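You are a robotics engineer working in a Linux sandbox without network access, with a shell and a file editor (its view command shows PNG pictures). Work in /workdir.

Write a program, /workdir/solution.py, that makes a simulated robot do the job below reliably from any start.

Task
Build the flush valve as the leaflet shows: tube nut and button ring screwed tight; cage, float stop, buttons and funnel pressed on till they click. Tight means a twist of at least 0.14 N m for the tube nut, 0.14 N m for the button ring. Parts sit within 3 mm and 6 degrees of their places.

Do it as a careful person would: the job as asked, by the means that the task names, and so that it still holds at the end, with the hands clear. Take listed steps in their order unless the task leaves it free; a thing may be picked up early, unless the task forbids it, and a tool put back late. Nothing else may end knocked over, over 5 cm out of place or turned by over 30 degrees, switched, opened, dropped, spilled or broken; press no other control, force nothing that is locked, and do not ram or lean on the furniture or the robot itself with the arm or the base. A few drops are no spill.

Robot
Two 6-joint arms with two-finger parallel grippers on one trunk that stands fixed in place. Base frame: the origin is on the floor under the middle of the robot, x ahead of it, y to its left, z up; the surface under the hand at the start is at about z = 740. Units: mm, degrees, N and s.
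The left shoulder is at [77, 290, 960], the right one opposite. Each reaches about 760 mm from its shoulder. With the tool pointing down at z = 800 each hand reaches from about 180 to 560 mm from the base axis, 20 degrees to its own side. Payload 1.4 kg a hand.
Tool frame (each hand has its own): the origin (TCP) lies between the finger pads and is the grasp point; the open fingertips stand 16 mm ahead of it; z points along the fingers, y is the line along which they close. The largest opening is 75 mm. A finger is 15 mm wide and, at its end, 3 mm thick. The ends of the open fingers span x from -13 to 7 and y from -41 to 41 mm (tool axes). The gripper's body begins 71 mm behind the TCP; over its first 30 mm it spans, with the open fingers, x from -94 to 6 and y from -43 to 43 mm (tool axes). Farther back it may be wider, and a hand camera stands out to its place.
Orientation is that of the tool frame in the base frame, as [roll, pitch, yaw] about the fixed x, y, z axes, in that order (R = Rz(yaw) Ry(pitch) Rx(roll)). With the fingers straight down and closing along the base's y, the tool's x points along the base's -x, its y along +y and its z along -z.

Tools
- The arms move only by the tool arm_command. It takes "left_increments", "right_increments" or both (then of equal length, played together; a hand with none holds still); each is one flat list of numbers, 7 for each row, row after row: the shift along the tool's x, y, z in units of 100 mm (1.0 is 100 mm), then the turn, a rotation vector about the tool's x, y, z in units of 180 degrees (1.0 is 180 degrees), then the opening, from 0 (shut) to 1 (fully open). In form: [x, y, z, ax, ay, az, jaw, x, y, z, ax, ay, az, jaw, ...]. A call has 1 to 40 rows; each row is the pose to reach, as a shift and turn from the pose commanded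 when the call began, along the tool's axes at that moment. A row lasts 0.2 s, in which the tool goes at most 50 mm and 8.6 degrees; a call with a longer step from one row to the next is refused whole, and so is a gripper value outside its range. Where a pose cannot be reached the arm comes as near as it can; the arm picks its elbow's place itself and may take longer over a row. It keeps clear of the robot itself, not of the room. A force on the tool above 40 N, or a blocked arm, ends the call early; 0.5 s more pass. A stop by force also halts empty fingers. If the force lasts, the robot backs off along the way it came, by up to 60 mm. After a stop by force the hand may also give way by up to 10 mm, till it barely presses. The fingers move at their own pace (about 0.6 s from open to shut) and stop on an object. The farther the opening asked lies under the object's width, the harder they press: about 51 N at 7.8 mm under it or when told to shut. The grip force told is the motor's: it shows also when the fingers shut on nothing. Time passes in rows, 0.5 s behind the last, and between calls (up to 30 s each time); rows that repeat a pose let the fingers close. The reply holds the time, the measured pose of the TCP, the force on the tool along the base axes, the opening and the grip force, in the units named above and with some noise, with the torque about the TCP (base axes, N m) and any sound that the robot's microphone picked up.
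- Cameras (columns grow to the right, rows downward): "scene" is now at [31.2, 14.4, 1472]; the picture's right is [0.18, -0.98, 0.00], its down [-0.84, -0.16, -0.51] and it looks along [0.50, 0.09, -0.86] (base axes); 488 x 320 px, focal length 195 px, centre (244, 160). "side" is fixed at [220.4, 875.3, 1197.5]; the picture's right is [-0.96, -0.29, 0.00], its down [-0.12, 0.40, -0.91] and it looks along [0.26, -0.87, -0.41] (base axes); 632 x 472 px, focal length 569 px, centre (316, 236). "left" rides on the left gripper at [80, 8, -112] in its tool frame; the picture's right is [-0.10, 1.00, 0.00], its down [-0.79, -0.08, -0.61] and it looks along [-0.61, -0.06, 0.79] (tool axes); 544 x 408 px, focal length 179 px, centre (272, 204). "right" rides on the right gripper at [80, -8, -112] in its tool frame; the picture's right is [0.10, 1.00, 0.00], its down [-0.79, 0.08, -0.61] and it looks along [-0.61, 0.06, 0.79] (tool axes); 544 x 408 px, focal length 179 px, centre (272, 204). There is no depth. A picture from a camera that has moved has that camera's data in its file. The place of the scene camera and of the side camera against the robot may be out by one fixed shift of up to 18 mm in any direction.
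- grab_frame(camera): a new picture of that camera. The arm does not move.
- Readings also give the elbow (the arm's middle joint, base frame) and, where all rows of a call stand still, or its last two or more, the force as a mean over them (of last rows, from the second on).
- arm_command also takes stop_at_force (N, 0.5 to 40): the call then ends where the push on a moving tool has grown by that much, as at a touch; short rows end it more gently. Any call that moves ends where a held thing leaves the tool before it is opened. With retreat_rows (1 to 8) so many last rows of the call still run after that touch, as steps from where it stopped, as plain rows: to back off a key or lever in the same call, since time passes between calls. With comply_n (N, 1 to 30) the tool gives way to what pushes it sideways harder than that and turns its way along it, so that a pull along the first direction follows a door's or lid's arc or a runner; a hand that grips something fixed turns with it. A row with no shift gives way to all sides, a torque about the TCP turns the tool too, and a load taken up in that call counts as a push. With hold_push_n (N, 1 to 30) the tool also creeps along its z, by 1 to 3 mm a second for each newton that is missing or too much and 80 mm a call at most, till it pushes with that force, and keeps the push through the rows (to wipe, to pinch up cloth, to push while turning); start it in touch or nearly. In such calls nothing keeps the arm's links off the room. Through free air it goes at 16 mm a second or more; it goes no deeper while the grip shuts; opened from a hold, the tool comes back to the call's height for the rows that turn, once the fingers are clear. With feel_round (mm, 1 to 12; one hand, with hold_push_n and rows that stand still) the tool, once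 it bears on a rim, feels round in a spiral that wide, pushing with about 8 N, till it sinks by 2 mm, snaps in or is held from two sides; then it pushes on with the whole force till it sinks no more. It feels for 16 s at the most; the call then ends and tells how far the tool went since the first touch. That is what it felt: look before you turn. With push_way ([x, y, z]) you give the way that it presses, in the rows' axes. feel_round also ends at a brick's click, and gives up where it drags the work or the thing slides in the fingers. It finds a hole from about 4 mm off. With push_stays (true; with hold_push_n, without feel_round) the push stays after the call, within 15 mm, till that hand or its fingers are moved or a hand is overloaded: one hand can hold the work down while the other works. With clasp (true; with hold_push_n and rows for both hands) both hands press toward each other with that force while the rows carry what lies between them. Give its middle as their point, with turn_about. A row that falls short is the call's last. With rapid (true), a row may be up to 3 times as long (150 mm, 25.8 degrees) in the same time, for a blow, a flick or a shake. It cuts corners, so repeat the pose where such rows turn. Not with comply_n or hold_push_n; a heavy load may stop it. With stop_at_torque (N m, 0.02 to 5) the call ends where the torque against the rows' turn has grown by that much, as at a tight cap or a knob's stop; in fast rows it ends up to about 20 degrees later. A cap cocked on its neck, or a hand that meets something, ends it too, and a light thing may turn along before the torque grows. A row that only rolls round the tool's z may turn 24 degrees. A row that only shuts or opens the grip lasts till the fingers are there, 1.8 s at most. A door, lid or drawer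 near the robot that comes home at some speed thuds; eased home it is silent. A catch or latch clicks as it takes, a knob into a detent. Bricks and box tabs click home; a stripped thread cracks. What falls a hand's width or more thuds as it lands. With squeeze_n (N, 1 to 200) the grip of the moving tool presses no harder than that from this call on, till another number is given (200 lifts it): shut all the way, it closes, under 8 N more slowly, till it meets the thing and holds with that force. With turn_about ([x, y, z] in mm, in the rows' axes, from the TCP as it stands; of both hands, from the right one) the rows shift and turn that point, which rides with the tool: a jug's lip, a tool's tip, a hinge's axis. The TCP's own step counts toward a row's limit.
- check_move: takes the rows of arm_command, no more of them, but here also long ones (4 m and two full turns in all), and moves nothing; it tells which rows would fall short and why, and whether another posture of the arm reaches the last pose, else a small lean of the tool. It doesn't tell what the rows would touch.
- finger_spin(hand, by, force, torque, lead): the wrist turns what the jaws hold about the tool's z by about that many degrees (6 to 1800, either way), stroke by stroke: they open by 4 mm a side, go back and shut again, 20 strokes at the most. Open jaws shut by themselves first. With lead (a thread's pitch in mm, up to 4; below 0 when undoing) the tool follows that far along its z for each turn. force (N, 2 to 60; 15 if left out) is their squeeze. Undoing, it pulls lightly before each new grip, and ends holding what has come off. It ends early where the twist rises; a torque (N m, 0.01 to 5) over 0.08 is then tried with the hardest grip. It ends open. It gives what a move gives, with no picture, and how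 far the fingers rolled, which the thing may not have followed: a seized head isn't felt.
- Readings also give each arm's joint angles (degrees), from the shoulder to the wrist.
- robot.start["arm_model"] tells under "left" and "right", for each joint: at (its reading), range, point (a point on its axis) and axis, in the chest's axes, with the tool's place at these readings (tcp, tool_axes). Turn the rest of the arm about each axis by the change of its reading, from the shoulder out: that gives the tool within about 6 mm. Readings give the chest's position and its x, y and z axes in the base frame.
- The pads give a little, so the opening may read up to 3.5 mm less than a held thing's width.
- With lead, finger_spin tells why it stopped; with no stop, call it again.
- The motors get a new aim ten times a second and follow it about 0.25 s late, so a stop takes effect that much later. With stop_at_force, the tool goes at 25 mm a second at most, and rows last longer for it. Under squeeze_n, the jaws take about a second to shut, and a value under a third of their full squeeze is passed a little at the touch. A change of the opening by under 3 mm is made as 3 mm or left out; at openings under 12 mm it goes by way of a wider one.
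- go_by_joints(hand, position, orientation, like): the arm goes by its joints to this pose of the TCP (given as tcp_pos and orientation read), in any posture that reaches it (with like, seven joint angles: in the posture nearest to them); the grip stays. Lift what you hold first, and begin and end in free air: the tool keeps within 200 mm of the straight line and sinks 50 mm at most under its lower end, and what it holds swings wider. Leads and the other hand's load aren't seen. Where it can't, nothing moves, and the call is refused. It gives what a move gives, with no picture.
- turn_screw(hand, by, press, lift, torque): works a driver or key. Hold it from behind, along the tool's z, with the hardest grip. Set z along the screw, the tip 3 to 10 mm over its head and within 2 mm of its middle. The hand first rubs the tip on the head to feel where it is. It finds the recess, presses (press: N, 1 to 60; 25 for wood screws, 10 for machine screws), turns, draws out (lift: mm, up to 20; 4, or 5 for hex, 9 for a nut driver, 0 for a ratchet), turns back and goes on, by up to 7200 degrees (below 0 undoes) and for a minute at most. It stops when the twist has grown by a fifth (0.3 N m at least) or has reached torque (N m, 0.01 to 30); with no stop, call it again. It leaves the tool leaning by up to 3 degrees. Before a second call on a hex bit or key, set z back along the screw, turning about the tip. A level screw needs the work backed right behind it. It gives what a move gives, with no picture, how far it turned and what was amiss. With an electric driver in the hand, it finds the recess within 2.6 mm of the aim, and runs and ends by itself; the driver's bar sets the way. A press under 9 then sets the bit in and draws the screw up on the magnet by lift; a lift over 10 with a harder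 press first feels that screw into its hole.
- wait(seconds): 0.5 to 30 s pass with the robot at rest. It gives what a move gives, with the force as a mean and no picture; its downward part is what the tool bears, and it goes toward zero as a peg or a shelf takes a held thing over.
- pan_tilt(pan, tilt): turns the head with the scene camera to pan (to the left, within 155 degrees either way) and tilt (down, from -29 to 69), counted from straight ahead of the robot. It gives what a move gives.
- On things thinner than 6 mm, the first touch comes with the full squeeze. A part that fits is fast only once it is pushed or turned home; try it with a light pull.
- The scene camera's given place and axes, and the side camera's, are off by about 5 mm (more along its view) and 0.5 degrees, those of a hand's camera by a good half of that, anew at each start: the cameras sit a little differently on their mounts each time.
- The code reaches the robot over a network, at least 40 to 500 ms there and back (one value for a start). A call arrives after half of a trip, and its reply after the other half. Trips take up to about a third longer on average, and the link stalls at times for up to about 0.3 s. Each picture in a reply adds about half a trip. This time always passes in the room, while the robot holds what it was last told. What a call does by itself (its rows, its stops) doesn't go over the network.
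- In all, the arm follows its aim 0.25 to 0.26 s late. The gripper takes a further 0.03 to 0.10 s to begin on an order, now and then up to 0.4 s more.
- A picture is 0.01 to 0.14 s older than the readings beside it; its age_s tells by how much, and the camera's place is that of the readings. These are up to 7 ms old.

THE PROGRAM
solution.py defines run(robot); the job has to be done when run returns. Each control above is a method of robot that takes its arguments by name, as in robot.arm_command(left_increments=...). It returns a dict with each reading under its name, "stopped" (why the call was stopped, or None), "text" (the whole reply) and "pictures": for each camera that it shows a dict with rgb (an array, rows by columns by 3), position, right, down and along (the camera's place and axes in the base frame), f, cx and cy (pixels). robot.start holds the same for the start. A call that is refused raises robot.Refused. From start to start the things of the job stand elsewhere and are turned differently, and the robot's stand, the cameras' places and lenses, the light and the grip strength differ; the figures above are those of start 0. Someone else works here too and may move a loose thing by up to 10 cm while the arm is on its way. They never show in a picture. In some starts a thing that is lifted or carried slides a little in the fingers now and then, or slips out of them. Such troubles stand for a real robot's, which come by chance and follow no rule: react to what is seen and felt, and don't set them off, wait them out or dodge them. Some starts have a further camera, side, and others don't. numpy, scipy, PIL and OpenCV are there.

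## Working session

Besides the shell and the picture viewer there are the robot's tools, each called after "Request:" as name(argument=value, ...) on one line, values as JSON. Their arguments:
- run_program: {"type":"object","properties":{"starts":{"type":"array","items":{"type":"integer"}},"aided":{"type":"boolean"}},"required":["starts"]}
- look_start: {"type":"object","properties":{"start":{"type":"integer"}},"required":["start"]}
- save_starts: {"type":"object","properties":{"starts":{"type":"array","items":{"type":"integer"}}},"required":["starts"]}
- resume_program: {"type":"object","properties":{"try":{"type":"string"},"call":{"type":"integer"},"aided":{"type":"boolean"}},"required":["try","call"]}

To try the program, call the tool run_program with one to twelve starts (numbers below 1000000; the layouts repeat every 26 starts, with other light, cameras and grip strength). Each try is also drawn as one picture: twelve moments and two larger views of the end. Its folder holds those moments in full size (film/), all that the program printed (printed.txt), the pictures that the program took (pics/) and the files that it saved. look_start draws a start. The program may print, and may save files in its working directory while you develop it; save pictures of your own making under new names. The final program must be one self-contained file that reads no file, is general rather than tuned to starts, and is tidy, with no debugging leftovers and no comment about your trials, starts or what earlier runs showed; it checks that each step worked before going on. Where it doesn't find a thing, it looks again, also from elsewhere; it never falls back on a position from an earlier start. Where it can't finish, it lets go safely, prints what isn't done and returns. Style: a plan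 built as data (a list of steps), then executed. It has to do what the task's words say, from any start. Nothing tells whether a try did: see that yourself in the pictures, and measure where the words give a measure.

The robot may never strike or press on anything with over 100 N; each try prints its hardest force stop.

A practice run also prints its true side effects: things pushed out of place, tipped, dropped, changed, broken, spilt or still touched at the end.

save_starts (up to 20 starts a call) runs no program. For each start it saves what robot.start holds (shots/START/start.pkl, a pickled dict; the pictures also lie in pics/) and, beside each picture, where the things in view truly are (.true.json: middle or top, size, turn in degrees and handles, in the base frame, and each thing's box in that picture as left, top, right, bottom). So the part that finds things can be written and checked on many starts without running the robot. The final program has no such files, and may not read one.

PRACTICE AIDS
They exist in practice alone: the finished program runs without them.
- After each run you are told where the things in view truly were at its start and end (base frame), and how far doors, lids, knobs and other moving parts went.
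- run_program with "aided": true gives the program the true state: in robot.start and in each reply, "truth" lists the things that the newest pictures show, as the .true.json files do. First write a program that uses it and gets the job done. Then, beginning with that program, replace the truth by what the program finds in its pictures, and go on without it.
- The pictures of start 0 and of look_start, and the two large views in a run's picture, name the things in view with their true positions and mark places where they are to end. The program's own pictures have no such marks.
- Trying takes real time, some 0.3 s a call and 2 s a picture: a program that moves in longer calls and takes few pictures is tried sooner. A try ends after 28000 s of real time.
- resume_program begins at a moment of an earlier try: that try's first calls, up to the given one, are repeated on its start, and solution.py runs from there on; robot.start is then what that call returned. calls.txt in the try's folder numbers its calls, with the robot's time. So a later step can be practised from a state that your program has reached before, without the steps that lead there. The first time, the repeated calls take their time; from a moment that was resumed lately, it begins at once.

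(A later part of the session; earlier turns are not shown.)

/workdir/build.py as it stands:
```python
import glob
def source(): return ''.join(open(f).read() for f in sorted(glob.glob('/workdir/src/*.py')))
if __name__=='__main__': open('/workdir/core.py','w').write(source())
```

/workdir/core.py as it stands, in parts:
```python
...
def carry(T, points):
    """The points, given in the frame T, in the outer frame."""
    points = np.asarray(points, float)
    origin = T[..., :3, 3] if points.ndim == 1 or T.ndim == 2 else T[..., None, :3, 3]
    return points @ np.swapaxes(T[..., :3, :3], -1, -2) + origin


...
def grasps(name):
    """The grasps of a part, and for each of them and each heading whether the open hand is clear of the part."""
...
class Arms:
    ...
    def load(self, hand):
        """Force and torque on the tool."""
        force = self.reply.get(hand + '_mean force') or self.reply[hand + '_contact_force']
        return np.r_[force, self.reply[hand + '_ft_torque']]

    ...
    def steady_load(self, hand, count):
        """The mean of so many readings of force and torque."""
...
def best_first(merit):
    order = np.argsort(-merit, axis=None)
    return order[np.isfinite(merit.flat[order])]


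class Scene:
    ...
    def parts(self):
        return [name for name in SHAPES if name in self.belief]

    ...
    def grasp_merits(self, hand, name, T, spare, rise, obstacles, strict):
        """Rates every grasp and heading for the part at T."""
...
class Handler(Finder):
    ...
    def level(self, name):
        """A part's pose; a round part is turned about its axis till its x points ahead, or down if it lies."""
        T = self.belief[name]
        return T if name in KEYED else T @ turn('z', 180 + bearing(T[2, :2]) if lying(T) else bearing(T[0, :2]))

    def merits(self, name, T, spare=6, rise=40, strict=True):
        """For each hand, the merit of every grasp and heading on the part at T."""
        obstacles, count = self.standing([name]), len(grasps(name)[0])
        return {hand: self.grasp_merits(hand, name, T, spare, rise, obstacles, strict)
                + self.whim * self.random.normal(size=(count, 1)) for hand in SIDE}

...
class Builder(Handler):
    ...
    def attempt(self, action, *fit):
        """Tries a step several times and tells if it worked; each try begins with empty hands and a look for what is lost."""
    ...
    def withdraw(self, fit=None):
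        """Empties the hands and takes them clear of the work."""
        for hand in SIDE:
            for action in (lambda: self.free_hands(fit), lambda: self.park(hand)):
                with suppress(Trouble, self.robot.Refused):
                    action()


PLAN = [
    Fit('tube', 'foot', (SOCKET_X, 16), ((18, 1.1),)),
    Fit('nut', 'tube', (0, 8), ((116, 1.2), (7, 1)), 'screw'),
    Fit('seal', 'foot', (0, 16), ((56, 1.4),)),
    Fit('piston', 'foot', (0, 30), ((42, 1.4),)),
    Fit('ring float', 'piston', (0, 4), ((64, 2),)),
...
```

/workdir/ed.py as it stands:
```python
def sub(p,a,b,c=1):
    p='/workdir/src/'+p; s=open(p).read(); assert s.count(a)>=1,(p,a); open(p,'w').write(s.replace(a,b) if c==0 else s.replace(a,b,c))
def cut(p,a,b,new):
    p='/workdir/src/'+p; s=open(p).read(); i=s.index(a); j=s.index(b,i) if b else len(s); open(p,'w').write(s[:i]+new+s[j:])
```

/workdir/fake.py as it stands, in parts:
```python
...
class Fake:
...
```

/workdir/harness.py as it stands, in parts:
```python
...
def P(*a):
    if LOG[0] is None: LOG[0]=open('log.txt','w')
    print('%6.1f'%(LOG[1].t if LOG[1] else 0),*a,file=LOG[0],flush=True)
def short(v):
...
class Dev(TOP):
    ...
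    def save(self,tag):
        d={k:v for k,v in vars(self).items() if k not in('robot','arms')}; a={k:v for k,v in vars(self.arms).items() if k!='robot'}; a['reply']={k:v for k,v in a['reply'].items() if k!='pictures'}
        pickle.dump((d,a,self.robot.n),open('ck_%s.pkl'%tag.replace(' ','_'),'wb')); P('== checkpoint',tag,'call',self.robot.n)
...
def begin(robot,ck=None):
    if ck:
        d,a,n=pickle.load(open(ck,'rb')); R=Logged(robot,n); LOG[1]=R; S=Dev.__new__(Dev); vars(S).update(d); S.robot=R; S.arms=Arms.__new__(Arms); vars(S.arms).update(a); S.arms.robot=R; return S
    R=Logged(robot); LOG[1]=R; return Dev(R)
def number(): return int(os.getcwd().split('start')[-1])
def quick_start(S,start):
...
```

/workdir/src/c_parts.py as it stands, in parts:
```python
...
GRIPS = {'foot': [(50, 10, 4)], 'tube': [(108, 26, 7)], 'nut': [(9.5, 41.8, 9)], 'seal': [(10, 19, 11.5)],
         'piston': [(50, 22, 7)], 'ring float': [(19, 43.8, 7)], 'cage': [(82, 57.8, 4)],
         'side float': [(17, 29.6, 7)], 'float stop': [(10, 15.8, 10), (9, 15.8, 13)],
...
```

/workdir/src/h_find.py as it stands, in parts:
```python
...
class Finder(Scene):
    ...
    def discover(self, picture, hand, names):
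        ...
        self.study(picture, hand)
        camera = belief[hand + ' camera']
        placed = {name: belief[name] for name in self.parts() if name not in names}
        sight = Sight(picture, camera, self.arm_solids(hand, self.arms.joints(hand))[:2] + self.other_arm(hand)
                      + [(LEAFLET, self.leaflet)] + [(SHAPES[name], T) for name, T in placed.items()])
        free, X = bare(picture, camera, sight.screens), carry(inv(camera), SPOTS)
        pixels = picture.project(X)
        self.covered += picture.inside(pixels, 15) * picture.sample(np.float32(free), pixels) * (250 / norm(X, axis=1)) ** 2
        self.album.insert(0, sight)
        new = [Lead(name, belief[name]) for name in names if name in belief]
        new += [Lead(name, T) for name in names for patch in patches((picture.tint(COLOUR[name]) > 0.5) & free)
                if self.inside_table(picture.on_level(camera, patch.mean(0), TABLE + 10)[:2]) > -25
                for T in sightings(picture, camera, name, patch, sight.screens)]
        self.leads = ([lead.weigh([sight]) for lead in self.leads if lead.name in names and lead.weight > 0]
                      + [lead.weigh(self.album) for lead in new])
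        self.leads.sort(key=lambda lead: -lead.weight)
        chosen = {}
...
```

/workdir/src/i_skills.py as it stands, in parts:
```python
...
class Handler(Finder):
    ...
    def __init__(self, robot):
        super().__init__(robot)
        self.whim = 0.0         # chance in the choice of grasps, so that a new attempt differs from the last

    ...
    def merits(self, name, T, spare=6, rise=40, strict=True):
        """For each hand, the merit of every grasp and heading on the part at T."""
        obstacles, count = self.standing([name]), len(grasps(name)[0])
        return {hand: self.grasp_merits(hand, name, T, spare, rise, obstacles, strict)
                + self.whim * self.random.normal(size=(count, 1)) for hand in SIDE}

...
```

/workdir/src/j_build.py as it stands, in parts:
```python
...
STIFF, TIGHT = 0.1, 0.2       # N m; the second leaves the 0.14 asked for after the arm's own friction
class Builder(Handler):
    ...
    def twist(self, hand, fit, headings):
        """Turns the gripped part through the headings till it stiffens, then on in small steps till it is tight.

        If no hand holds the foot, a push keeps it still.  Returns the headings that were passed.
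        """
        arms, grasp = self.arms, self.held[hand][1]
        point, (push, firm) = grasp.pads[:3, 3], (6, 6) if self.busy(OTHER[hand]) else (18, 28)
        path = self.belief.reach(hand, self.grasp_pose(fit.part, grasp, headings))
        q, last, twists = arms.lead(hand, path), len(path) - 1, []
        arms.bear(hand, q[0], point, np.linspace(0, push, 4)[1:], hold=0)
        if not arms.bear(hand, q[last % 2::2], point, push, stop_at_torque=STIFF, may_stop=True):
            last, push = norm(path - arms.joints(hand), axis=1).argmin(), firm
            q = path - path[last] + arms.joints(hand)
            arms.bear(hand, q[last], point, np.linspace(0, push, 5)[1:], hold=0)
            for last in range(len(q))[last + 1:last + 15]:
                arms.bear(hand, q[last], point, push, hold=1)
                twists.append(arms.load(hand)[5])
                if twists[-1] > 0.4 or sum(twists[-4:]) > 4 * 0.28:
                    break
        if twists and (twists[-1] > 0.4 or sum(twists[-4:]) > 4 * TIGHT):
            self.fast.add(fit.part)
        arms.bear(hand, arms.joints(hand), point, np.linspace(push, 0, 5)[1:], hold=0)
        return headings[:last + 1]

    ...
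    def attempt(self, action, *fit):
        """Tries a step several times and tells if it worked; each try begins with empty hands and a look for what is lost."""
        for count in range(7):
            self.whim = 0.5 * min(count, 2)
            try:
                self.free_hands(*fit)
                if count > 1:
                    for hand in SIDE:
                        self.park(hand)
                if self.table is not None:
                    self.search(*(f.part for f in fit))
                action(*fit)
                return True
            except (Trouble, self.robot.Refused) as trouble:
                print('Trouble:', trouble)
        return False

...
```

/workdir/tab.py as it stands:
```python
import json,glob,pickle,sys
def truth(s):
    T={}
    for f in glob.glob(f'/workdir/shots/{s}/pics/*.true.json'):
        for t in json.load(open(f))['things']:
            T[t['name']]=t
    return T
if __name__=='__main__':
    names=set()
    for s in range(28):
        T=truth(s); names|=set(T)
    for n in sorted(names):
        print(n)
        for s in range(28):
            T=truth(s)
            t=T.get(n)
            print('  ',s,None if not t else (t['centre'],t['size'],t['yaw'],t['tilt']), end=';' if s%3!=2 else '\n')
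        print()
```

```bash
cd /workdir && cat harness.py exp_all.py exp_survey.py fk.sh tfake.py lg.sh
```

```text
"""dev harness: logging, overlays, checkpoints"""
from dv import *
import traceback,functools,tab
KNOWN=tuple([h+'_'+k+':' for h in SIDE for k in 'tcp_pos,orientation,contact_force,mean force,ft_torque,opening,gripper_force,joint angles,elbow'.split(',')]+['time_s','chest ','head pan','stops so far'])
class Logged:
    def __init__(s,robot,n=0): s.r=robot; s.n=n; s.start=robot.start; s.Refused=robot.Refused; s.t=0; s.truth={}; s.last=robot.start
    def __getattr__(s,k):
        if k.startswith('__') or k=='r': raise AttributeError(k)
        f=getattr(s.r,k)
        def g(**a):
            s.n+=1; r=f(**a); s.t=r.get('time_s',s.t); s.last=r
            if r.get('truth'): s.truth={NAME.get(t['name'],t['name']):t for t in r['truth']}
            extra=[l for l in r['text'].split('\n') if l.strip() and not l.startswith(KNOWN) and 'joints allow' not in l and l!=r['stopped']]
            if k!='grab_frame':
                h='left' if 'left_increments' in a or a.get('hand')=='left' else 'right'
                o={x:y for x,y in a.items() if 'incr' not in x}
                P('    #%d %s %s rows %d'%(s.n,k[:3],h[0],len(a.get(h+'_increments',[]))//7),o or '',ns(r.get(h+'_tcp_pos'),1),'F',ns(r.get(h+'_mean force') or r.get(h+'_contact_force'),0),'M',ns(r.get(h+'_ft_torque'),2),'jaw',r.get(h+'_opening'),ns([r.get(h+'_gripper_force')],0),r['stopped'] or '',' | '.join(extra)[:250])
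            return r
        return g
LOG=[None,None]
def ns(v,d): return ' '.join('%.*f'%(d,x) for x in v)
def P(*a):
    if LOG[0] is None: LOG[0]=open('log.txt','w')
    print('%6.1f'%(LOG[1].t if LOG[1] else 0),*a,file=LOG[0],flush=True)
def short(v):
    if isinstance(v,np.ndarray) and v.shape==(4,4): return 'T(%.0f,%.0f,%.0f;yaw %.0f tilt %.0f)'%(*v[:3,3],bearing(v[:2,0]),tilt(v))
    if isinstance(v,np.ndarray) and v.ndim==1 and len(v)>3: return '[%.0f..%.0f]'%(v[0],v[-1])
    if isinstance(v,Fit): return v.part
    if isinstance(v,Grasp): return 'G(h%g l%g)'%(v.height,v.lean)
    if isinstance(v,(tuple,list)): return '('+','.join(short(x) for x in v)[:150]+')'
    if callable(v) or isinstance(v,dict): return '.'
    if isinstance(v,float): return '%.2f'%v
    return str(v)
def traced(cls,names):
    for n in names:
        if not hasattr(cls,n): continue
        def mk(n,f):
            @functools.wraps(f)
            def g(self,*a,**k):
                t=time.process_time(); P('>',n,*map(short,a)); r=f(self,*a,**k)
                if r is not None or time.process_time()-t>3: P('<',n,short(r),'cpu %.1f'%(time.process_time()-t))
                return r
            return g
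        setattr(cls,n,mk(n,getattr(cls,n)))
TOP=[c for c in vars(core).values() if isinstance(c,type) and issubclass(c,Scene)][-1]
class Dev(TOP):
    focus=None
    def study(self,picture,hand,*doubts):
        t=time.process_time(); before=self.belief.copy(); R=super().study(picture,hand,*doubts); B=self.belief; n=self.robot.n
        os.makedirs('ov',exist_ok=True)
        P('  look',hand[0],'#%d'%n,' '.join('%s%s:%d'%(k[:2],k[-2:],100*q) for k,(e,q) in R.items()),'cpu %.1f'%(time.process_time()-t))
        f=doubts[0][0] if doubts else None
        f=self.focus.part if self.focus and (f=='foot' or f is None) else f
        if f in B:
            extra=''
            if self.focus and self.focus.part==f and norm(self.offset(self.focus)[:2,3])<15:
                O=self.offset(self.focus); extra='seat off %s tilt %s'%(O[:3,3].round(2),deg(O[:2,2]).round(1))
            if B.parent[f] in SIDE: extra+=' in hand %s'%B.local[f][:3,3].round(1)
            P('      ',f,short(B[f]),'moved',(B[f]-before[f])[:3,3].round(1) if f in before else '',extra,'| foot',short(B['foot']) if 'foot' in B else '')
        pickle.dump(dict(shot=dict(f=picture.focal,cx=picture.centre[0]+.5,cy=picture.centre[1]+.5,rgb=picture.rgb.astype(np.uint8),right=picture.stated[:3,0],down=picture.stated[:3,1],along=picture.stated[:3,2],position=picture.stated[:3,3]),
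            hand=hand,focus=f,before=small(before),after=small(B,0),doubts=doubts,openings={h:self.arms.opening(h) for h in SIDE},truth=self.robot.truth,rating={k:q for k,(e,q) in R.items()}),open('ov/%04d.pkl'%n,'wb'))
        return R
    def route(self,hand,goal):
        t=time.process_time(); r=super().route(hand,goal)
        if r is None: P('NOROUTE',hand,'start',why(self,hand,self.arms.joints(hand)),'goal',goal.round(),why(self,hand,goal))
        elif time.process_time()-t>2: P('slow route %.1f'%(time.process_time()-t),len(r))
        return r
    def save(self,tag):
        d={k:v for k,v in vars(self).items() if k not in('robot','arms')}; a={k:v for k,v in vars(self.arms).items() if k!='robot'}; a['reply']={k:v for k,v in a['reply'].items() if k!='pictures'}
        pickle.dump((d,a,self.robot.n),open('ck_%s.pkl'%tag.replace(' ','_'),'wb')); P('== checkpoint',tag,'call',self.robot.n)
def small(B,cov=1):
    B=B.copy(); B.cov=B.cov if cov else None; return B
traced(Dev,'relocate hover mount twist hollowness check_ends free_hands attempt prepare lose lower put_aside fetch next_move pick put_down move travel watch bring_on press leave screw stroke choose_site close_on park survey search seize hold_foot regrip clear_away recover'.split())
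def begin(robot,ck=None):
    if ck:
        d,a,n=pickle.load(open(ck,'rb')); R=Logged(robot,n); LOG[1]=R; S=Dev.__new__(Dev); vars(S).update(d); S.robot=R; S.arms=Arms.__new__(Arms); vars(S.arms).update(a); S.arms.robot=R; return S
    R=Logged(robot); LOG[1]=R; return Dev(R)
def number(): return int(os.getcwd().split('start')[-1])
def quick_start(S,start):
    B=S.belief
    for n,t in tab.truth(start).items():
        if n in NAME: B.put(NAME[n],None,truepose(t),spread([1,1,.1],[.1,.1,1]) if t['tilt']<45 else spread([1,1,.5],[2,2,2]))
    for h in SIDE: P('cal',S.calibrate(h,Picture(S.robot.start['pictures'][h])))
    for h in SIDE: S.travel(h,PARK[h])
    S.robot.pan_tilt(pan=0,tilt=58)
    S.table,S.leaflet,sc=find_furniture(S.frame('scene')); S.furnish()
    for n in SHAPES: S.trust[n]=SURE+.9
    for h in SIDE:
        s=SIDE[h]
        for x,y,z,hd,ln in [(300,280,940,-10,0),(400,60,940,-10,25)]:
            S.travel(h,shift(x,y*s,z)@down(hd*s,ln)); pic=S.shoot(h); P('cal',S.calibrate(h,pic),B.local[h+' camera'][:3,3]); S.study(pic,h)
        S.park(h)
def why(S,hand,q):
    """gap per solid/obstacle"""
    q=np.atleast_2d(q); names=['tips','body','cam']+[n for n in S.parts() if S.root(n)==hand]+['upper','fore','wrist']
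    obs=list(zip(['wall','leaflet']+[n for n in S.parts() if not S.root(n)],S.standing()))+[('trunk',(TRUNK,np.eye(4)))]+[('other%d'%k,o) for k,o in enumerate(S.other_arm(hand))]
    out=[]
    for n,(s,T) in zip(names,S.arm_solids(hand,q)):
        for m,o in obs:
            if m=='trunk' and n in('upper','fore','wrist'): continue
            g=clearance(s,T,[o]).min()
            if g<19: out.append('%s-%s %.0f'%(n,m,g))
        if headroom(s,T).min()<19: out.append('%s-table %.0f'%(n,headroom(s,T).min()))
    return out
def report(S,start):
    B=S.belief; tr={NAME[n]:t for n,t in tab.truth(start).items() if n in NAME}
    A=np.array([carry(B[n],SHAPES[n].middle)[:2] for n in S.parts()]); Q=np.array([tr[n]['centre'][:2] for n in S.parts()])
    M=cv2.estimateAffinePartial2D(A,Q,method=cv2.LMEDS)[0]; E=norm(A@M[:,:2].T+M[:,2]-Q,axis=1); out=[]
    for n,e in zip(S.parts(),E):
        k=0 if n in KEYED else 2; a=truepose(tr[n])[:3,k]@B[n][:3,k]; a=deg(np.arccos(np.clip(abs(a) if n in REVERSIBLE and n not in KNOBS else a,-1,1)))
        if e>5 or a>12: out.append((n,int(e),int(a)))
    lf=tab.truth(start).get('leaflet'); L=M[:,:2]@carry(S.leaflet,LEAFLET.middle)[:2]+M[:,2]
    return 'WRONG %s missing %s yaw %.1f err %.1f leaflet %s'%(out,[n for n in SHAPES if n not in B],bearing(M[:,0]),E.mean(),(L-lf['centre'][:2]).round() if lf else '')
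import builtins
core.print=lambda *a: (P('PRINT',*a),builtins.print('%.0f'%LOG[1].t,*a))
_disc=Dev.discover
def disc(self,*a):
    _disc(self,*a); P('  unsure',' '.join('%s:%.1f%s'%(n,self.trust[n],'' if n in self.belief else 'X') for n in self.unsure() if n in a[2]))
Dev.discover=disc
_chart=Dev.chart
def chart(self,tour,overview):
    pickle.dump((tour,overview,self.table,self.leaflet,dict(self.belief.joints),self.mounts),open('tour.pkl','wb')); _chart(self,tour,overview)
    P('RESULT',report(self,number()%26))
Dev.chart=chart
_ff=core.find_furniture
def ff(p): r=_ff(p); P('furniture',short(r)); return r
core.find_furniture=ff
import sys; sys.path.insert(0,'/workdir')
from harness import *
N=13
def run(robot):
    S=begin(robot); B=S.belief
    try:
        quick_start(S,number()%26)
        S.attempt(S.prepare); S.save('foot')
        for fit in PLAN[:N]:
            S.focus=fit; S.attempt(S.mount,fit); S.save(fit.part)
        for h in SIDE: S.park(h)
    except Exception: S.save('fail'); P(traceback.format_exc()); print(traceback.format_exc()[-200:])
import sys; sys.path.insert(0,'/workdir')
from harness import *
def run(robot):
    S=begin(robot); B=S.belief
    try:
        S.survey(); n=S.robot.n; S.search(); P('RESULT',report(S,number()%26),'calls',n,S.robot.n)
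        for n in list(S.unproven): S.check_ends(n)
        P('RESULT',report(S,number()%26),S.robot.n); S.save('survey')
    except Exception: S.save('fail'); P(traceback.format_exc()); print(traceback.format_exc()[-200:])
#!/bin/bash
# fake runs over layouts
python3 -c "import dv"
printf '%s\n' "$@" | xargs -P2 -I{} sh -c 'python3 tfake.py {} >/dev/null 2>&1'
for s in "$@"; do echo "== $s $(grep -E '< choose_site' /tmp/fk/x_start$s/log.txt | cut -c22-38) $(grep -E '< next_move|> mount|> move|Error|Trouble:|NoWay:|< watch \(\)|STROKE' /tmp/fk/x_start$s/log.txt | sed -E 's/^ *[0-9.]+ //; s/> (mount|move) ([a-z]+ ?[a-z]*).*/|\2/; s/< next_move \((.)[a-z]+,G\(h[0-9.]+ l([-0-9]+)\),[-0-9.]+,(.).*/\1\2\3/; s/N$//; s/np.float64//g; s/< watch.*/NW/' | tr '\n' ' ')"; done
import sys,os
os.makedirs('/tmp/fk/x_start'+sys.argv[1],exist_ok=True); os.chdir('/tmp/fk/x_start'+sys.argv[1]); sys.path.insert(0,'/workdir')
from harness import *
from fake import Fake
import harness,solution
st=int(sys.argv[1])
class F(Fake):
    def pan_tilt(s,**k): return s.r
    def wait(s,**k): return s.r
    def grab_frame(s,camera):
        if camera=='scene':
            if not glob.glob('/workdir/runs/00[89]_start%d/shots.pkl'%st): return {**s.r,'pictures':s.start['pictures']}
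            return {**s.r,'pictures':{'scene':[x for x in pickle.load(open(glob.glob('/workdir/runs/00[89]_start%d/shots.pkl'%st)[0],'rb')) if x['cam']=='scene'][0]}}
        return super().grab_frame(camera)
    def arm_command(s,**k):
        r=super().arm_command(**k)
        for h in SIDE:
            if h+'_increments' in k and r[h+'_opening']<.1: r[h+'_opening']=W[0]
        return r
W=[0]
old=Dev.close_on
def co(self,hand,name,grasp,*a): W[0]=grasp.width-1; return old(self,hand,name,grasp,*a)
Dev.close_on=co
def study(self,*a): return {n:(None,.9) for n in self.parts()}
Dev.study=study
Dev.sees=lambda *a: True
Dev.press=lambda s,h,f: s.fast.add(f.part)
Dev.look=lambda *a: {}
def scr(self,fit): P("STROKE",*[short(v) if k<2 else (v[0],v[-1]) for k,v in enumerate(self.stroke(fit))]); self.belief.local[fit.part][2,3]=fit.seat[1]; self.fast.add(fit.part)
if len(sys.argv)<3: Dev.screw=scr
solution.N=13; solution.run(F(st))
#!/bin/bash
# lg.sh run from to : compact log
sed -n "/$2/,/$3/p" runs/$1/log.txt | sed -E 's/(left|right) joints allow.*//; s/\| foot.*//; s/ cpu [0-9.]+//; s/in hand.*//; s/ +/ /g; s/ T\([^)]*\) moved/ mv/; s/(-?[0-9]+\.[0-9])[0-9]* /\1 /g' | grep -vE '> (fetch|next_move|travel|close_on)|< (fetch|bring_on)' | awk '/^ ?[0-9.]+ look/{printf "%s",$0; getline; if ($0 ~ / mv /) {sub(/^ ?[0-9.]+/,""); print " ::"$0} else {print ""; print}; next} {print}' | cut -c1-${4:-220}
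```

```bash
cd /workdir && cat > exp_all.py <<'EOF'
import sys; sys.path.insert(0,'/workdir')
from harness import *
N=13
def run(robot):
    S=begin(robot); B=S.belief
    try:
        quick_start(S,number()%26)
        rest(S,0,True)
    except Exception: S.save('fail'); P(traceback.format_exc()); print(traceback.format_exc()[-200:])
EOF
cat > exp_full.py <<'EOF'
import sys; sys.path.insert(0,'/workdir')
from harness import *
def run(robot):
    S=begin(robot)
    try:
        if S.attempt(S.survey): S.save('survey'); rest(S,0,True)
    except Exception: S.save('fail'); P(traceback.format_exc()); print(traceback.format_exc()[-200:])
EOF
cat >> harness.py <<'EOF'
def rest(S,first=0,prepare=False,last=13):
    undone,fit=list(PLAN[first:last]),None
    if not prepare or S.attempt(S.prepare):
        if prepare: S.save('foot')
        for fit in PLAN[first:last]:
            S.focus=fit; ok=S.attempt(S.mount,fit); S.save(fit.part)
            if ok: undone.remove(fit)
            elif S.belief.parent.get(fit.part)!=fit.base: break
    S.withdraw(fit); core.print('UNDONE',[f.part for f in undone],'calls',S.robot.n,'cpu %.0f'%time.process_time())
EOF
sed -i 's/^import harness,solution/import harness,exp_all as solution/' tfake.py
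cat fake.py; cat dv.py; time ./fk.sh 0 5
```

```text
"""kinematic stand-in for the robot, to catch exceptions before a run"""
from dv import *
class Fake:
    class Refused(Exception): pass
    def __init__(s,start):
        s.start=pickle.load(open(f'/workdir/shots/{start}/start.pkl','rb')); s.r=dict(s.start); s.T={h:readpose(s.r,h) for h in SIDE}; s.t=0
    def arm_command(s,**k):
        for h in SIDE:
            if h+'_increments' in k:
                R=np.reshape(k[h+'_increments'],(-1,7)); assert len(R)<=40; Ts=[np.eye(4)]+[exp(r[:6]*np.repeat([100,np.pi],3)) for r in R]
                for a,b in zip(Ts,Ts[1:]): x=log(inv(a)@b); assert norm(x[:3])<=50 and deg(norm(x[3:]))<=8.6,x
                s.T[h]=s.T[h]@Ts[-1]; s.t+=.2*len(R)+.6
                s.r={**s.r,h+'_tcp_pos':list(s.T[h][:3,3]),h+'_orientation':list(Rotation.from_matrix(s.T[h][:3,:3]).as_euler('xyz',degrees=True)),h+'_opening':R[-1,6]*75,'stopped':None,'time_s':s.t}
        return s.r
    def grab_frame(s,camera):
        p=dict(s.start['pictures'][camera]); p['rgb']=p['rgb']*0+128
        C=s.T[camera]@inv(readpose(s.start,camera))@Picture(p).stated; p.update(position=C[:3,3],right=C[:3,0],down=C[:3,1],along=C[:3,2]); return {**s.r,'pictures':{camera:p}}
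"""dev helpers"""
import os
os.environ['OMP_NUM_THREADS']=os.environ['OPENBLAS_NUM_THREADS']='1'
import build
if not os.path.exists('/workdir/core.py') or open('/workdir/core.py').read()!=build.source(): open('/workdir/core.py','w').write(build.source())
from core import *
import core,pickle,time,glob,sys
from mont import mont
np.set_printoptions(precision=2,suppress=True,linewidth=170)
NAME={'valve foot':'foot','overflow tube':'tube','tube nut':'nut','valve seal':'seal','valve piston':'piston','ring float':'ring float','valve cage':'cage','side float':'side float','float stop':'float stop','valve cover':'cover','button ring':'button ring','large flush button':'large button','small flush button':'small button','overflow funnel':'funnel'}
def readpose(r,h): return pose(Rotation.from_euler('xyz',r[h+'_orientation'],degrees=True).as_matrix(),r[h+'_tcp_pos'])
def truepose(t):
    n=NAME[t['name']]; R=turn('z',t['yaw'])
    if t['tilt']>45: R=R@turn('x',90) if n=='cage' else R@turn('y',-90)
    T=shift(*t['centre'])@R@shift(*-SHAPES[n].middle)
    if t['tilt']<45 and t['foot_top_z'][0]<741: T[2,3]=TABLE
    return T
def overlay(pic,C,items,k=3,box=None,flip=True,gamma=1,dots=True):
    h,w=pic.rgb.shape[:2]; x0,y0,x1,y1=[int(v) for v in (box if box is not None else (0,0,w,h))]; x0,y0=max(0,x0),max(0,y0)
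    im=cv2.resize((255*(pic.rgb[y0:y1,x0:x1,::-1]/255)**gamma).astype(np.uint8),None,fx=k,fy=k,interpolation=cv2.INTER_CUBIC).copy()
    for i,(s,T) in enumerate(items):
        e=pic.edges(C,s,T,items[:i]+items[i+1:])
        if e is None or not dots: continue
        for u,o in zip(e.pixels,e.outline): cv2.circle(im,tuple(int(v) for v in (((u-[x0,y0]+.5)*k-.5)*8)),6,(255,0,255) if o else (0,255,0),-1,cv2.LINE_AA,3)
    return im[::-1,::-1].copy() if flip else im
== 0 T(370,45,740;yaw  |seal  l0T |foot  l10T |tube r20 |nut r10T l-30 STROKE left G(h9.5 l-30) ((90.0), (15.0)) |seal l30 NW |piston l5 |ring float r35 |cage l100T r-35 |side float l0 NW |float stop l10 |cover r35T r15 |button ring r15 STROKE left G(h9.5 l10) ((15.0), (-135.0)) |small button r-40 |large button l30 |funnel r50T l10 
== 5 T(370,-105,740;ya |foot  l20T |tube r60 |nut r-25 STROKE right G(h9.5 l-25) ((30.0), (-105.0)) |seal l30 NW |piston l25 |ring float l35 |cage l-50T r10 |side float l-15 |float stop r0 |cover r40 |button ring r10 STROKE right G(h9.5 l5) ((135.0), (-15.0)) |small button r100T l-40 |large button r25 |funnel r10 
real	0m53.398s
user	1m31.670s
sys	0m0.277s
```

```bash
cd /workdir && time ./fk.sh 9 18 22 19 23 1 2 3 4 6 2>&1 | cut -c1-520; grep -h -E 'PRINT|Error' /tmp/fk/x_start{9,18,22,19,23,1,2,3,4,6}/log.txt | cut -c1-150
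```

```text
== 9 T(325,-45,740;yaw |side float l0T |foot  r0T |tube r15 |nut r-30 STROKE right G(h9.5 l-25) ((30.0), (-90.0)) |seal l40T r-15 |piston l25 |ring float r15 NW |cage l-50T r10 |side float l-15 |float stop l10 |cover r10 |button ring r5 STROKE right G(h9.5 l5) ((150.0), (0.0)) |small button r125T l-40 |large button r20 |funnel r5 
== 18 T(325,-45,740;yaw |ring float r0T |foot  r0T |tube r15 |nut r-30 STROKE right G(h9.5 l-25) ((30.0), (-90.0)) |seal l25 NW |piston l30 |ring float r10 NW |cage l80T r10 |side float l-15 |float stop r10 |cover r10 |button ring r5 STROKE right G(h9.5 l5) ((150.0), (0.0)) |small button r90T l-40 |large button r25 |funnel r45T r5 
== 22 T(355,75,740;yaw  |foot  l-5T |tube r25 |nut l-30 STROKE left G(h9.5 l-25) ((90.0), (-30.0)) |seal l-15 |piston l25 |ring float l15 NW |cage PRINT Trouble: no grasp brings the cage nearer to its place |cage PRINT Trouble: no grasp brings the cage nearer to its place |cage PRINT Trouble: no grasp brings the cage nearer to its place |cage PRINT Trouble: no grasp brings the cage nearer to its place |cage PRINT Trouble: no grasp brings the cage nearer to its place |cage PRINT Trouble: no grasp brings the cage nea
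== 19 T(355,-75,740;yaw |side float l0T |small button r90T |foot  r0T |tube r0 |nut r-30 STROKE right G(h9.5 l-25) ((30.0), (-90.0)) |seal r-15 |piston l0 |ring float r10 NW |cage l65T r10 |side float r0 NW |float stop r5 |cover r10 |button ring r0 STROKE right G(h9.5 l5) ((135.0), (-15.0)) |small button r85T l-40 |large button r-10 |funnel r5 
== 23 T(325,-75,740;yaw |button ring r0T |small button l90T |foot  r-5T |tube r5 |nut r-30 STROKE right G(h9.5 l-30) ((30.0), (-90.0)) |seal r45T r-15 |piston l40 |ring float l35 |cage l-45T r10 |side float r0 NW |float stop r-20 |cover r10 |button ring r5 STROKE right G(h9.5 l5) ((135.0), (-15.0)) |small button r-40 |large button r10 |funnel r5 
== 1 T(340,-45,740;yaw |ring float l0T |foot  r-5T |tube r10 |nut r-30 STROKE right G(h9.5 l-25) ((30.0), (-90.0)) |seal r-15 |piston l-5 |ring float r10 NW |cage l-50T r10 |side float l-15 |float stop r5 |cover r0 |button ring r5 STROKE right G(h9.5 l5) ((150.0), (0.0)) |small button r-40 |large button r10 |funnel r5 
== 2 T(325,-45,740;yaw |small button l-90T |foot  l15T |tube r20 |nut r-30 STROKE right G(h9.5 l-25) ((30.0), (-90.0)) |seal r-15 |piston l0 |ring float r25T r10 NW |cage l55T r10 |side float l-15 |float stop l10 |cover r10 |button ring r5 STROKE right G(h9.5 l5) ((150.0), (0.0)) |small button l-85T l-40 |large button r10 |funnel r10 
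== 3 T(385,165,740;yaw |ring float l0T |foot  r25T |tube r40 |nut l40T l-30 STROKE left G(h9.5 l-25) ((60.0), (-30.0)) |seal l-15 |piston l0 |ring float l10 NW |cage l-35 NW |side float l0 NW |float stop l45T l0 |cover r30 |button ring l30 STROKE left G(h9.5 l5) ((15.0), (-135.0)) |small button l-40 |large button r35 |funnel r0T l5 
== 4 T(355,75,740;yaw  |piston  l0T |foot  l5T |tube r25 |nut r5T l-30 STROKE left G(h9.5 l-25) ((90.0), (-30.0)) |seal l-15 |piston l5 |ring float l10 NW |cage l-65T l10 |side float l-20 |float stop l5 |cover l10 |button ring r15 STROKE left G(h9.5 l5) ((15.0), (-135.0)) |small button r-40 |large button r15 |funnel r25 
== 6 T(325,30,740;yaw  |large button l0T |foot  l0T |tube r15 |nut l-30 STROKE left G(h9.5 l-30) ((90.0), (0.0)) |seal l-15 |piston l25 |ring float l10 NW |cage l125T r-45T l10 |side float l0 NW |float stop l0 |cover r10 |button ring l5 STROKE left G(h9.5 l5) ((0.0), (-150.0)) |small button r90T l-40 |large button l10 |funnel l20 
 562.2 PRINT UNDONE [] calls 306 cpu 37
 557.6 PRINT UNDONE [] calls 297 cpu 45
 223.4 PRINT Trouble: no grasp brings the cage nearer to its place
 223.4 PRINT Trouble: no grasp brings the cage nearer to its place
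 235.2 PRINT Trouble: no grasp brings the cage nearer to its place
 235.2 PRINT Trouble: no grasp brings the cage nearer to its place
 235.2 PRINT Trouble: no grasp brings the cage nearer to its place
 235.2 PRINT Trouble: no grasp brings the cage nearer to its place
 235.2 PRINT Trouble: no grasp brings the cage nearer to its place
 235.2 PRINT UNDONE ['cage', 'side float', 'float stop', 'cover', 'button ring', 'small button', 'large button', 'funnel'] calls 121 cpu 32
 599.0 PRINT UNDONE [] calls 306 cpu 45
 591.2 PRINT UNDONE [] calls 299 cpu 48
 562.2 PRINT UNDONE [] calls 275 cpu 47
 570.0 PRINT UNDONE [] calls 300 cpu 47
 578.6 PRINT UNDONE [] calls 298 cpu 59
 596.0 PRINT UNDONE [] calls 298 cpu 46
 584.0 PRINT UNDONE [] calls 303 cpu 55
real	4m14.805s
user	7m41.196s
sys	0m0.993s
```

```bash
cd /workdir && cat > t22.py <<'EOF'
import sys,os; sys.path.insert(0,'/workdir')
from harness import *
from fake import Fake
st=int(sys.argv[1]); os.chdir('/tmp/fk'); S=begin(Fake(st),'/tmp/fk/x_start%d/ck_%s.pkl'%(st,sys.argv[2])); name=sys.argv[3]; B=S.belief
for n in S.parts():
    if not B.parent[n]: print(n,short(B[n]),carry(B[n],SHAPES[n].middle).round(),B[n][:3,2].round(2))
print(short(S.table),short(S.leaflet))
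G=grasps(name)[0]
for strict in (True,False):
  for spare in (6,4):
    m=S.merits(name,S.level(name),spare,40,strict)
    for h in SIDE: print(strict,spare,h,[(G[k].lean,HEADINGS[j],round(m[h][k,j],1)) for k,j in zip(*np.unravel_index(best_first(m[h])[:6],m[h].shape))])
EOF
python3 t22.py 22 ring_float cage | sed 's/np.float64//g'; ls shots/22/pics
```

```text
foot T(355,73,740;yaw 90 tilt 0) [355.  82. 790.] [0. 0. 1.]
cage T(715,317,768;yaw 157 tilt 90) [734. 363. 768.] [0.39 0.92 0.  ]
side float T(559,464,740;yaw -34 tilt 0) [559. 464. 754.] [0. 0. 1.]
float stop T(406,403,740;yaw -173 tilt 0) [406. 403. 748.] [0. 0. 1.]
cover T(511,-308,740;yaw -76 tilt 0) [ 517. -334.  755.] [0. 0. 1.]
button ring T(439,-138,740;yaw 153 tilt 0) [ 439. -138.  747.] [0. 0. 1.]
large button T(446,58,740;yaw 40 tilt 0) [446.  58. 749.] [0. 0. 1.]
small button T(495,-188,747;yaw -176 tilt 90) [ 504. -187.  747.] [1.   0.07 0.  ]
funnel T(666,140,740;yaw -106 tilt 0) [666. 140. 753.] [0. 0. 1.]
T(648,120,740;yaw -0 tilt 0) T(737,20,740;yaw 1 tilt 0)
True 6 left []
True 6 right []
True 4 left []
True 4 right []
False 6 left []
False 6 right []
False 4 left []
False 4 right []
000_left.json
000_left.png
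000_left.true.json
000_right.json
000_right.png
000_right.true.json
000_scene.json
000_scene.png
000_scene.true.json
000_side.json
000_side.png
000_side.true.json
```

View /workdir/shots/22/pics/000_scene.png

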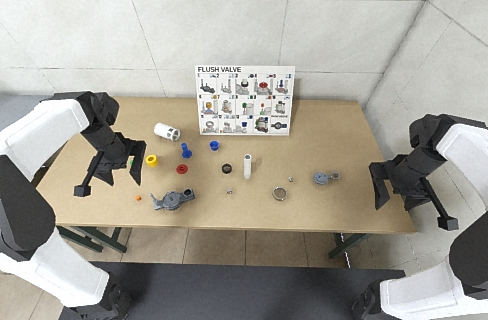

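```bash
cd /workdir && python3 -c "
import tab
for s in range(26):
    t=tab.truth(s); c=t.get('valve cage'); l=t.get('leaflet')
    print(s,[round(x) for x in c['centre']],round(c['yaw']),'leaflet',[round(x) for x in l['centre']] if l else None, round(l['yaw']) if l else None)
"; ls runs | tr '\n' ' '
```

```text
0 [533, 282, 768] 119 leaflet None None
1 [431, 199, 768] -107 leaflet [693, -58, 873] -94
2 [335, 493, 768] -157 leaflet None None
3 [549, 126, 768] -170 leaflet None None
4 [350, 321, 768] -107 leaflet None None
5 [635, 289, 768] -173 leaflet None None
6 [638, 130, 768] 35 leaflet [739, -107, 873] -133
7 [422, 246, 768] 56 leaflet None None
8 [643, 192, 768] 101 leaflet None None
9 [477, 206, 768] -177 leaflet None None
10 [507, 141, 768] 108 leaflet None None
11 [464, 340, 768] -30 leaflet None None
12 [283, 233, 768] 93 leaflet None None
13 [422, 408, 768] -44 leaflet None None
14 [668, 282, 768] -104 leaflet None None
15 [465, 258, 768] 53 leaflet None None
16 [504, 239, 768] 173 leaflet None None
17 [588, -121, 768] -31 leaflet None None
18 [509, 154, 768] 117 leaflet None None
19 [485, 256, 768] 144 leaflet None None
20 [589, 49, 768] 172 leaflet None None
21 [373, 405, 768] 70 leaflet None None
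22 [734, 363, 768] 157 leaflet None None
23 [527, 60, 768] -158 leaflet None None
24 [377, 256, 768] -134 leaflet [760, 157, 873] -94
25 [559, 405, 768] -171 leaflet None None
002_start1 004_start1 005_start1 006_start1 007_start1 008_start0 008_start10 008_start3 008_start8 009_start12 009_start13 009_start14 009_start17 009_start19 009_start23 009_start24 009_start28 009_start5 009_start6 010_start5 011_start22 011_start5 012_start11 012_start20 012_start24 013_start11 013_start24 013_start25 013_start7 014_start11 014_start24 014_start25 014_start7 015_start24 016_start24 017_start24 018_start24 019_start11 019_start24 019_start25 019_start7 020_start25 020_start3 020_start7 021_start0 021_start17 021_start19 021_start23 021_start5 021_start9 022_start11 022_start24 022_start25 022_start7 
```

```bash
cd /workdir && cat > t23.py <<'EOF'
import sys,os; sys.path.insert(0,'/workdir')
from harness import *
from fake import Fake
core.GRIPS['cage']=[(82,57.8,4),(45,57.8,8,False),(45,57.8,12,False),(6,57.8,8,False),(20,57.8,8,False)]
st=22; os.chdir('/tmp/fk'); S=begin(Fake(st),'/tmp/fk/x_start22/ck_ring_float.pkl'); name='cage'; B=S.belief
G=grasps(name)[0]
for strict in (True,False):
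  for spare in (6,4):
    m=S.merits(name,S.level(name),spare,40,strict)
    for h in ['left']: print(strict,spare,h,[(G[k].height,G[k].depth,G[k].lean,HEADINGS[j],round(m[h][k,j],1)) for k,j in zip(*np.unravel_index(best_first(m[h])[:8],m[h].shape))])
EOF
python3 t23.py | sed 's/np.float64//g'
```

```text
True 6 left [(45, 12, (125.0), (-30.0), (-4.8)), (45, 12, (120.0), (-30.0), (-4.8)), (45, 12, (130.0), (-30.0), (-4.9)), (45, 12, (-110.0), (150.0), (-5.1)), (45, 12, (135.0), (-30.0), (-5.1)), (45, 12, (-105.0), (150.0), (-5.2)), (45, 12, (140.0), (-30.0), (-5.4)), (6, 8, (-105.0), (150.0), (-5.4))]
True 4 left [(45, 12, (125.0), (-30.0), (-4.6)), (45, 12, (120.0), (-30.0), (-4.7)), (45, 12, (130.0), (-30.0), (-4.7)), (45, 12, (135.0), (-30.0), (-4.9)), (6, 8, (-105.0), (150.0), (-5.0)), (6, 8, (-110.0), (150.0), (-5.0)), (6, 8, (115.0), (-30.0), (-5.0)), (6, 8, (-100.0), (150.0), (-5.0))]
False 6 left [(45, 12, (125.0), (-30.0), (-4.8)), (45, 12, (120.0), (-30.0), (-4.8)), (45, 12, (130.0), (-30.0), (-4.9)), (45, 12, (-110.0), (150.0), (-5.1)), (45, 12, (135.0), (-30.0), (-5.1)), (45, 12, (-105.0), (150.0), (-5.2)), (45, 12, (140.0), (-30.0), (-5.4)), (6, 8, (-105.0), (150.0), (-5.4))]
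False 4 left [(45, 12, (125.0), (-30.0), (-4.6)), (45, 12, (120.0), (-30.0), (-4.7)), (45, 12, (130.0), (-30.0), (-4.7)), (45, 12, (135.0), (-30.0), (-4.9)), (6, 8, (-105.0), (150.0), (-5.0)), (6, 8, (-110.0), (150.0), (-5.0)), (6, 8, (115.0), (-30.0), (-5.0)), (6, 8, (-100.0), (150.0), (-5.0))]
```

```bash
cd /workdir && python3 - <<'EOF'
from ed import *
sub('c_parts.py',"'cage': [(82, 57.8, 4)],","'cage': [(82, 57.8, 4), (45, 57.8, 10, False)],")
sub('i_skills.py',"self.grasp_merits(hand, name, T, spare, rise, obstacles, strict)\n","self.grasp_merits(hand, name, T, spare, rise, obstacles, strict and self.whim < 1)\n")
sub('i_skills.py',"# chance in the choice of grasps, so that a new attempt differs from the last","# chance in the choice of grasps, so that attempts differ; from 1 on, cramped ones will do")
sub('j_build.py',"self.whim = 0.5 * min(count, 2)","self.whim = min(count / 3, 1)")
EOF
./fk.sh 22 7 8 10 12 13 14 15 16 17 20 21 2>&1 | cut -c1-420 | sed 's/STROKE [a-z]* G([^)]*) //g'; grep -h -E 'PRINT|Error' /tmp/fk/x_start{22,7,8,10,12,13,14,15,16,17,20,21}/log.txt | cut -c1-150
```

```text
== 22 T(355,75,740;yaw  |foot  l-5T |tube r25 |nut l-30 ((90.0), (-30.0)) |seal l-15 |piston l25 |ring float l15 NW |cage l-105T l55T l10 |side float l-5 NW |float stop l5 |cover r15 |button ring r15 ((15.0), (-135.0)) |small button r90T r-40 |large button l10 |funnel l35 
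== 7 T(280,30,740;yaw  |nut  l0T |foot  l10T |tube r25 |nut l-30 ((90.0), (-15.0)) |seal l-15 |piston r0 |ring float l10 NW |cage l75T r0 |side float l0 NW |float stop l5 |cover r10 |button ring r0 ((0.0), (-150.0)) |small button l90T r-40 |large button l5 |funnel r15 
== 8 T(310,45,740;yaw  |seal  l0T |foot  r10T |tube r15 |nut r0T l-30 ((90.0), (-30.0)) |seal l-15 |piston l5 |ring float l10 NW |cage l120T r-45T l10 |side float l0 NW |float stop l5 |cover l10 |button ring r10 ((0.0), (-150.0)) |small button r-40 |large button l15 |funnel r15 
== 10 T(370,105,740;yaw |cage  l100T |foot  l-5T |tube r40 |nut l35T l-30 ((105.0), (-30.0)) |seal l-15 |piston r25 |ring float l20 NW |cage r-45T l10 |side float l0 NW |float stop l-5 |cover r25 |button ring r20 ((15.0), (-135.0)) |small button l-40 |large button r15 |funnel r30 
== 12 T(295,-45,740;yaw |small button l-90T |funnel  l0T |foot  l5T |tube l25 |nut r-30 ((30.0), (-90.0)) |seal l-15 |piston l0 |ring float l35 |cage l70T r10 |side float l-15 |float stop l10 |cover r5 |button ring r5 ((150.0), (0.0)) |small button l-85T l-40 |large button l20 |funnel l15 
== 13 T(310,30,740;yaw  |foot  l0T |tube r45 |nut r0T l-30 ((90.0), (-15.0)) |seal l-15 |piston l5 |ring float l20 NW |cage l-45T l10 |side float l0 NW |float stop l10 |cover r5 |button ring l25 ((0.0), (-150.0)) |small button r-105T r-40 |large button l25 |funnel r15 
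== 14 T(430,135,740;yaw |seal  l0T |foot  l10T |tube r40 |nut l-30 ((105.0), (45.0)) |seal l30 NW |piston l15 |ring float l10 NW |cage l-45T l10 |side float l45 NW |float stop l45T l5 |cover r35 |button ring r30 ((45.0), (-105.0)) |small button r90T l-40 |large button l30 |funnel r45T l10 
== 15 T(325,45,740;yaw  |seal  r0T |side float l0T |foot  l10T |tube r15 |nut r10T l-25 ((90.0), (-30.0)) |seal l-15 |piston l5 |ring float l10 NW |cage l75T l10 |side float l0 NW |float stop l5 |cover r15 |button ring r10 ((0.0), (-150.0)) |small button r-40 |large button l10 |funnel r15 
== 16 T(325,45,740;yaw  |seal  r0T |foot  r35T |tube r30 |nut r0T l-30 ((90.0), (-30.0)) |seal l-15 |piston l25 PRINT Trouble: the left hand does not get round the piston |piston l25 |ring float l10 NW |cage l55T l10 |side float l0 NW |float stop l5 |cover r40 |button ring r10 ((0.0), (-150.0)) |small button r90T l-40 |large button r10 |funnel r15 
== 17 T(340,75,740;yaw  |foot  r5T |tube r25 |nut l-30 ((90.0), (-30.0)) |seal r30 NW |piston r30 |ring float l10 NW |cage r-45T l10 |side float l0 NW |float stop l5 |cover r15 |button ring r15 ((15.0), (-135.0)) |small button r-40 |large button r40T l10 |funnel r20 
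== 20 T(370,105,740;yaw |piston  l10T |foot  l-10T |tube r30 |nut r0T l-25 ((105.0), (-30.0)) |seal r30 NW |piston l10 |ring float l10 NW |cage l-45T l10 |side float l45T l0 NW |float stop r10 |cover r20 |button ring r20 ((15.0), (-135.0)) |small button r90T r-40 |large button r15 |funnel r30 
== 21 T(325,45,740;yaw  |ring float r0T |large button r0T |foot  l0T |tube r30 |nut l25T l-30 ((90.0), (-30.0)) |seal l-15 |piston l5 |ring float l10 NW |cage l70T l10 |side float l0 NW |float stop l5 |cover r15 |button ring r10 ((0.0), (-150.0)) |small button r-40 |large button l15 |funnel r15 
 581.2 PRINT UNDONE [] calls 293 cpu 53
 578.6 PRINT UNDONE [] calls 286 cpu 58
 591.2 PRINT UNDONE [] calls 300 cpu 67
 572.4 PRINT UNDONE [] calls 290 cpu 42
 578.0 PRINT UNDONE [] calls 307 cpu 49
 568.8 PRINT UNDONE [] calls 287 cpu 53
 593.6 PRINT UNDONE [] calls 312 cpu 48
 587.8 PRINT UNDONE [] calls 305 cpu 61
 203.8 PRINT Trouble: the left hand does not get round the piston
 610.2 PRINT UNDONE [] calls 316 cpu 46
 558.2 PRINT UNDONE [] calls 286 cpu 50
 599.2 PRINT UNDONE [] calls 316 cpu 45
 579.6 PRINT UNDONE [] calls 304 cpu 58
```

```bash
cd /workdir && cat t19.py; /usr/bin/time -v python3 t19.py 17 2>&1 | grep -E 'Maximum res|WRONG|Elapsed' | cut -c1-250 & /usr/bin/time -v python3 t19.py 19 2>&1 | grep -E 'Maximum res|WRONG|Elapsed' | cut -c1-250; wait; free -m; grep -B14 -A3 'PRINT Trouble' /tmp/fk/x_start16/log.txt | cut -c1-150
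```

```text
"""offline chart: t19.py RUN|START [v]"""
from harness import *
import harness
a=sys.argv[1]; V=len(sys.argv)>2; st=int(a.split('start')[-1])
class R: start=pickle.load(open('shots/%d/start.pkl'%(st if st<40 else st%26),'rb'))
S=TOP(R); B=S.belief
if os.path.exists('runs/%s/tour.pkl'%a):
    tour,head,S.table,S.leaflet,now,S.mounts=pickle.load(open('runs/%s/tour.pkl'%a,'rb'))
    for h,m in S.mounts.items(): B.put(h+' camera',h,m,spread([2,2,5],.3),m); B.read(h,now[h])
else:
    sh=pickle.load(open(glob.glob('runs/00[89]_start%d/shots.pkl'%st)[0],'rb'))
    head=Picture([x for x in sh if x['cam']=='scene'][0]); S.table,S.leaflet,sc=find_furniture(head); tour=[]
    for x in sh:
        if x['cam']!='scene' and x.get('tag')=='survey': S.arms.take({**x['read'],'text':''}); tour.append((x['cam'],Picture(x),S.arms.joints(x['cam'])))
    for h in SIDE: B.read(h,joints_for(h,PARK[h]))
tr={NAME[n]:t for n,t in tab.truth(st%26).items() if n in NAME}
def err(n):
    T=B[n]; TT=truepose(tr[n]); k=0 if n in KEYED else 2; a=TT[:3,k]@T[:3,k]
    return norm(carry(T,SHAPES[n].middle)[:2]-tr[n]['centre'][:2]),deg(np.arccos(np.clip(abs(a) if n in REVERSIBLE else a,-1,1)))
d=S.discover
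def disc(p,h,names):
    t=time.process_time(); d(p,h,names)
    if V: print(h[0],'%.0fs'%(time.process_time()-t),len(S.leads),' '.join('%s%s:%.1f%s'%(n[:2],n[-2:],S.trust[n],('' if err(n)[0]<40 and err(n)[1]<30 else '!%d/%d'%err(n))) for n in names if n in B))
S.discover=disc
t0=time.process_time(); S.chart(tour,head)
print(a,'cpu %.0f'%(time.process_time()-t0),'unsure',[(n,round(float(S.trust[n]),1)) for n in S.unsure()],report(S,st%26))
               total        used        free      shared  buff/cache   available
Mem:            3984         373        3296          13         552        3611
Swap:              0           0           0
 193.2 > next_move piston ((None,.))
 193.2 < next_move (left,G(h50 l25),-15.00,None,True) cpu 0.1
 193.2 > pick left piston G(h50 l25) -15.00
 193.2 > seize left piston G(h50 l25) -15.00 35
 193.2 > travel left T(599,108,838;yaw 165 tilt 155) 34
 194.8     #108 arm l rows 5  330.2 44.9 891.8 F -1 0 0 M 0.00 -0.01 -0.03 jaw 27.0 0  
 195.6     #109 arm l rows 1 {'squeeze_n': 200} 330.2 44.9 891.8 F -1 0 0 M 0.00 -0.01 -0.03 jaw 34.0 0  
 198.0     #110 arm l rows 9  602.0 109.6 848.8 F -1 0 0 M 0.00 -0.01 -0.03 jaw 34.0 0  
 199.2     #111 arm l rows 3  599.4 105.8 838.1 F -1 0 0 M 0.00 -0.01 -0.03 jaw 34.0 0  
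 199.2 > close_on left piston G(h50 l25) -15.00 35
 200.8     #112 arm l rows 5  599.3 109.6 791.3 F -1 0 0 M 0.00 -0.01 -0.03 jaw 34.0 0  
 201.8     #113 arm l rows 2  600.9 106.0 800.1 F -1 0 0 M 0.00 -0.01 -0.03 jaw 34.0 0  
 202.8     #114 arm l rows 2  599.4 109.3 791.9 F -1 0 0 M 0.00 -0.01 -0.03 jaw 34.0 0  
 203.8     #115 arm l rows 2  600.8 106.3 799.6 F -1 0 0 M 0.00 -0.01 -0.03 jaw 34.0 0  
 203.8 PRINT Trouble: the left hand does not get round the piston
 203.8 > free_hands piston
 203.8 > search piston
 203.8 > mount piston
```

```bash
cd /workdir && echo "import resource; print('rss',resource.getrusage(0).ru_maxrss//1024)" >> t19.py; (python3 t19.py 17 | cut -c1-250) & python3 t19.py 19 | cut -c1-250; wait;  (python3 t19.py 6 | cut -c1-250) & python3 t19.py 13 | cut -c1-250; wait; (python3 t19.py 14 | cut -c1-250) & python3 t19.py 28 | cut -c1-250; wait
```

```text
17 cpu 82 unsure [('large button', 0.9)] WRONG [('small button', 1, 173)] missing [] yaw 0.6 err 0.5 leaflet 
rss 374
19 cpu 91 unsure [('button ring', 1.1), ('large button', 0.6)] WRONG [] missing [] yaw -1.0 err 0.4 leaflet 
rss 383
13 cpu 56 unsure [] WRONG [] missing [] yaw -0.5 err 0.3 leaflet 
rss 374
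6 cpu 69 unsure [] WRONG [('small button', 0, 179)] missing [] yaw -0.9 err 0.5 leaflet [-10.  11.]
rss 377
14 cpu 50 unsure [('funnel', 1.0)] WRONG [] missing [] yaw -0.4 err 0.6 leaflet 
rss 376
28 cpu 66 unsure [('foot', 1.0)] WRONG [] missing [] yaw 0.7 err 0.6 leaflet 
rss 376
```

```bash
cd /workdir && python3 - <<'EOF'
from ed import *
sub('h_find.py',"self.album.insert(0, sight)","self.album = [sight] + self.album[:15]")
sub('j_build.py',"""                    break
        if twists and""","""                    break
        elif arms.load(hand)[5] > TIGHT:
            twists = [arms.steady_load(hand, 4)[5]] * 4
        if twists and""")
EOF
python3 -c "import dv"; python3 tfake.py 7 x 2>&1 | tail -3 | cut -c1-200; cp exp_full.py solution.py
```

```text
3679 Trouble: the button ring is not tight
3883 Trouble: the button ring is not tight
4035 UNDONE ['nut', 'button ring'] calls 2186 cpu 89
```

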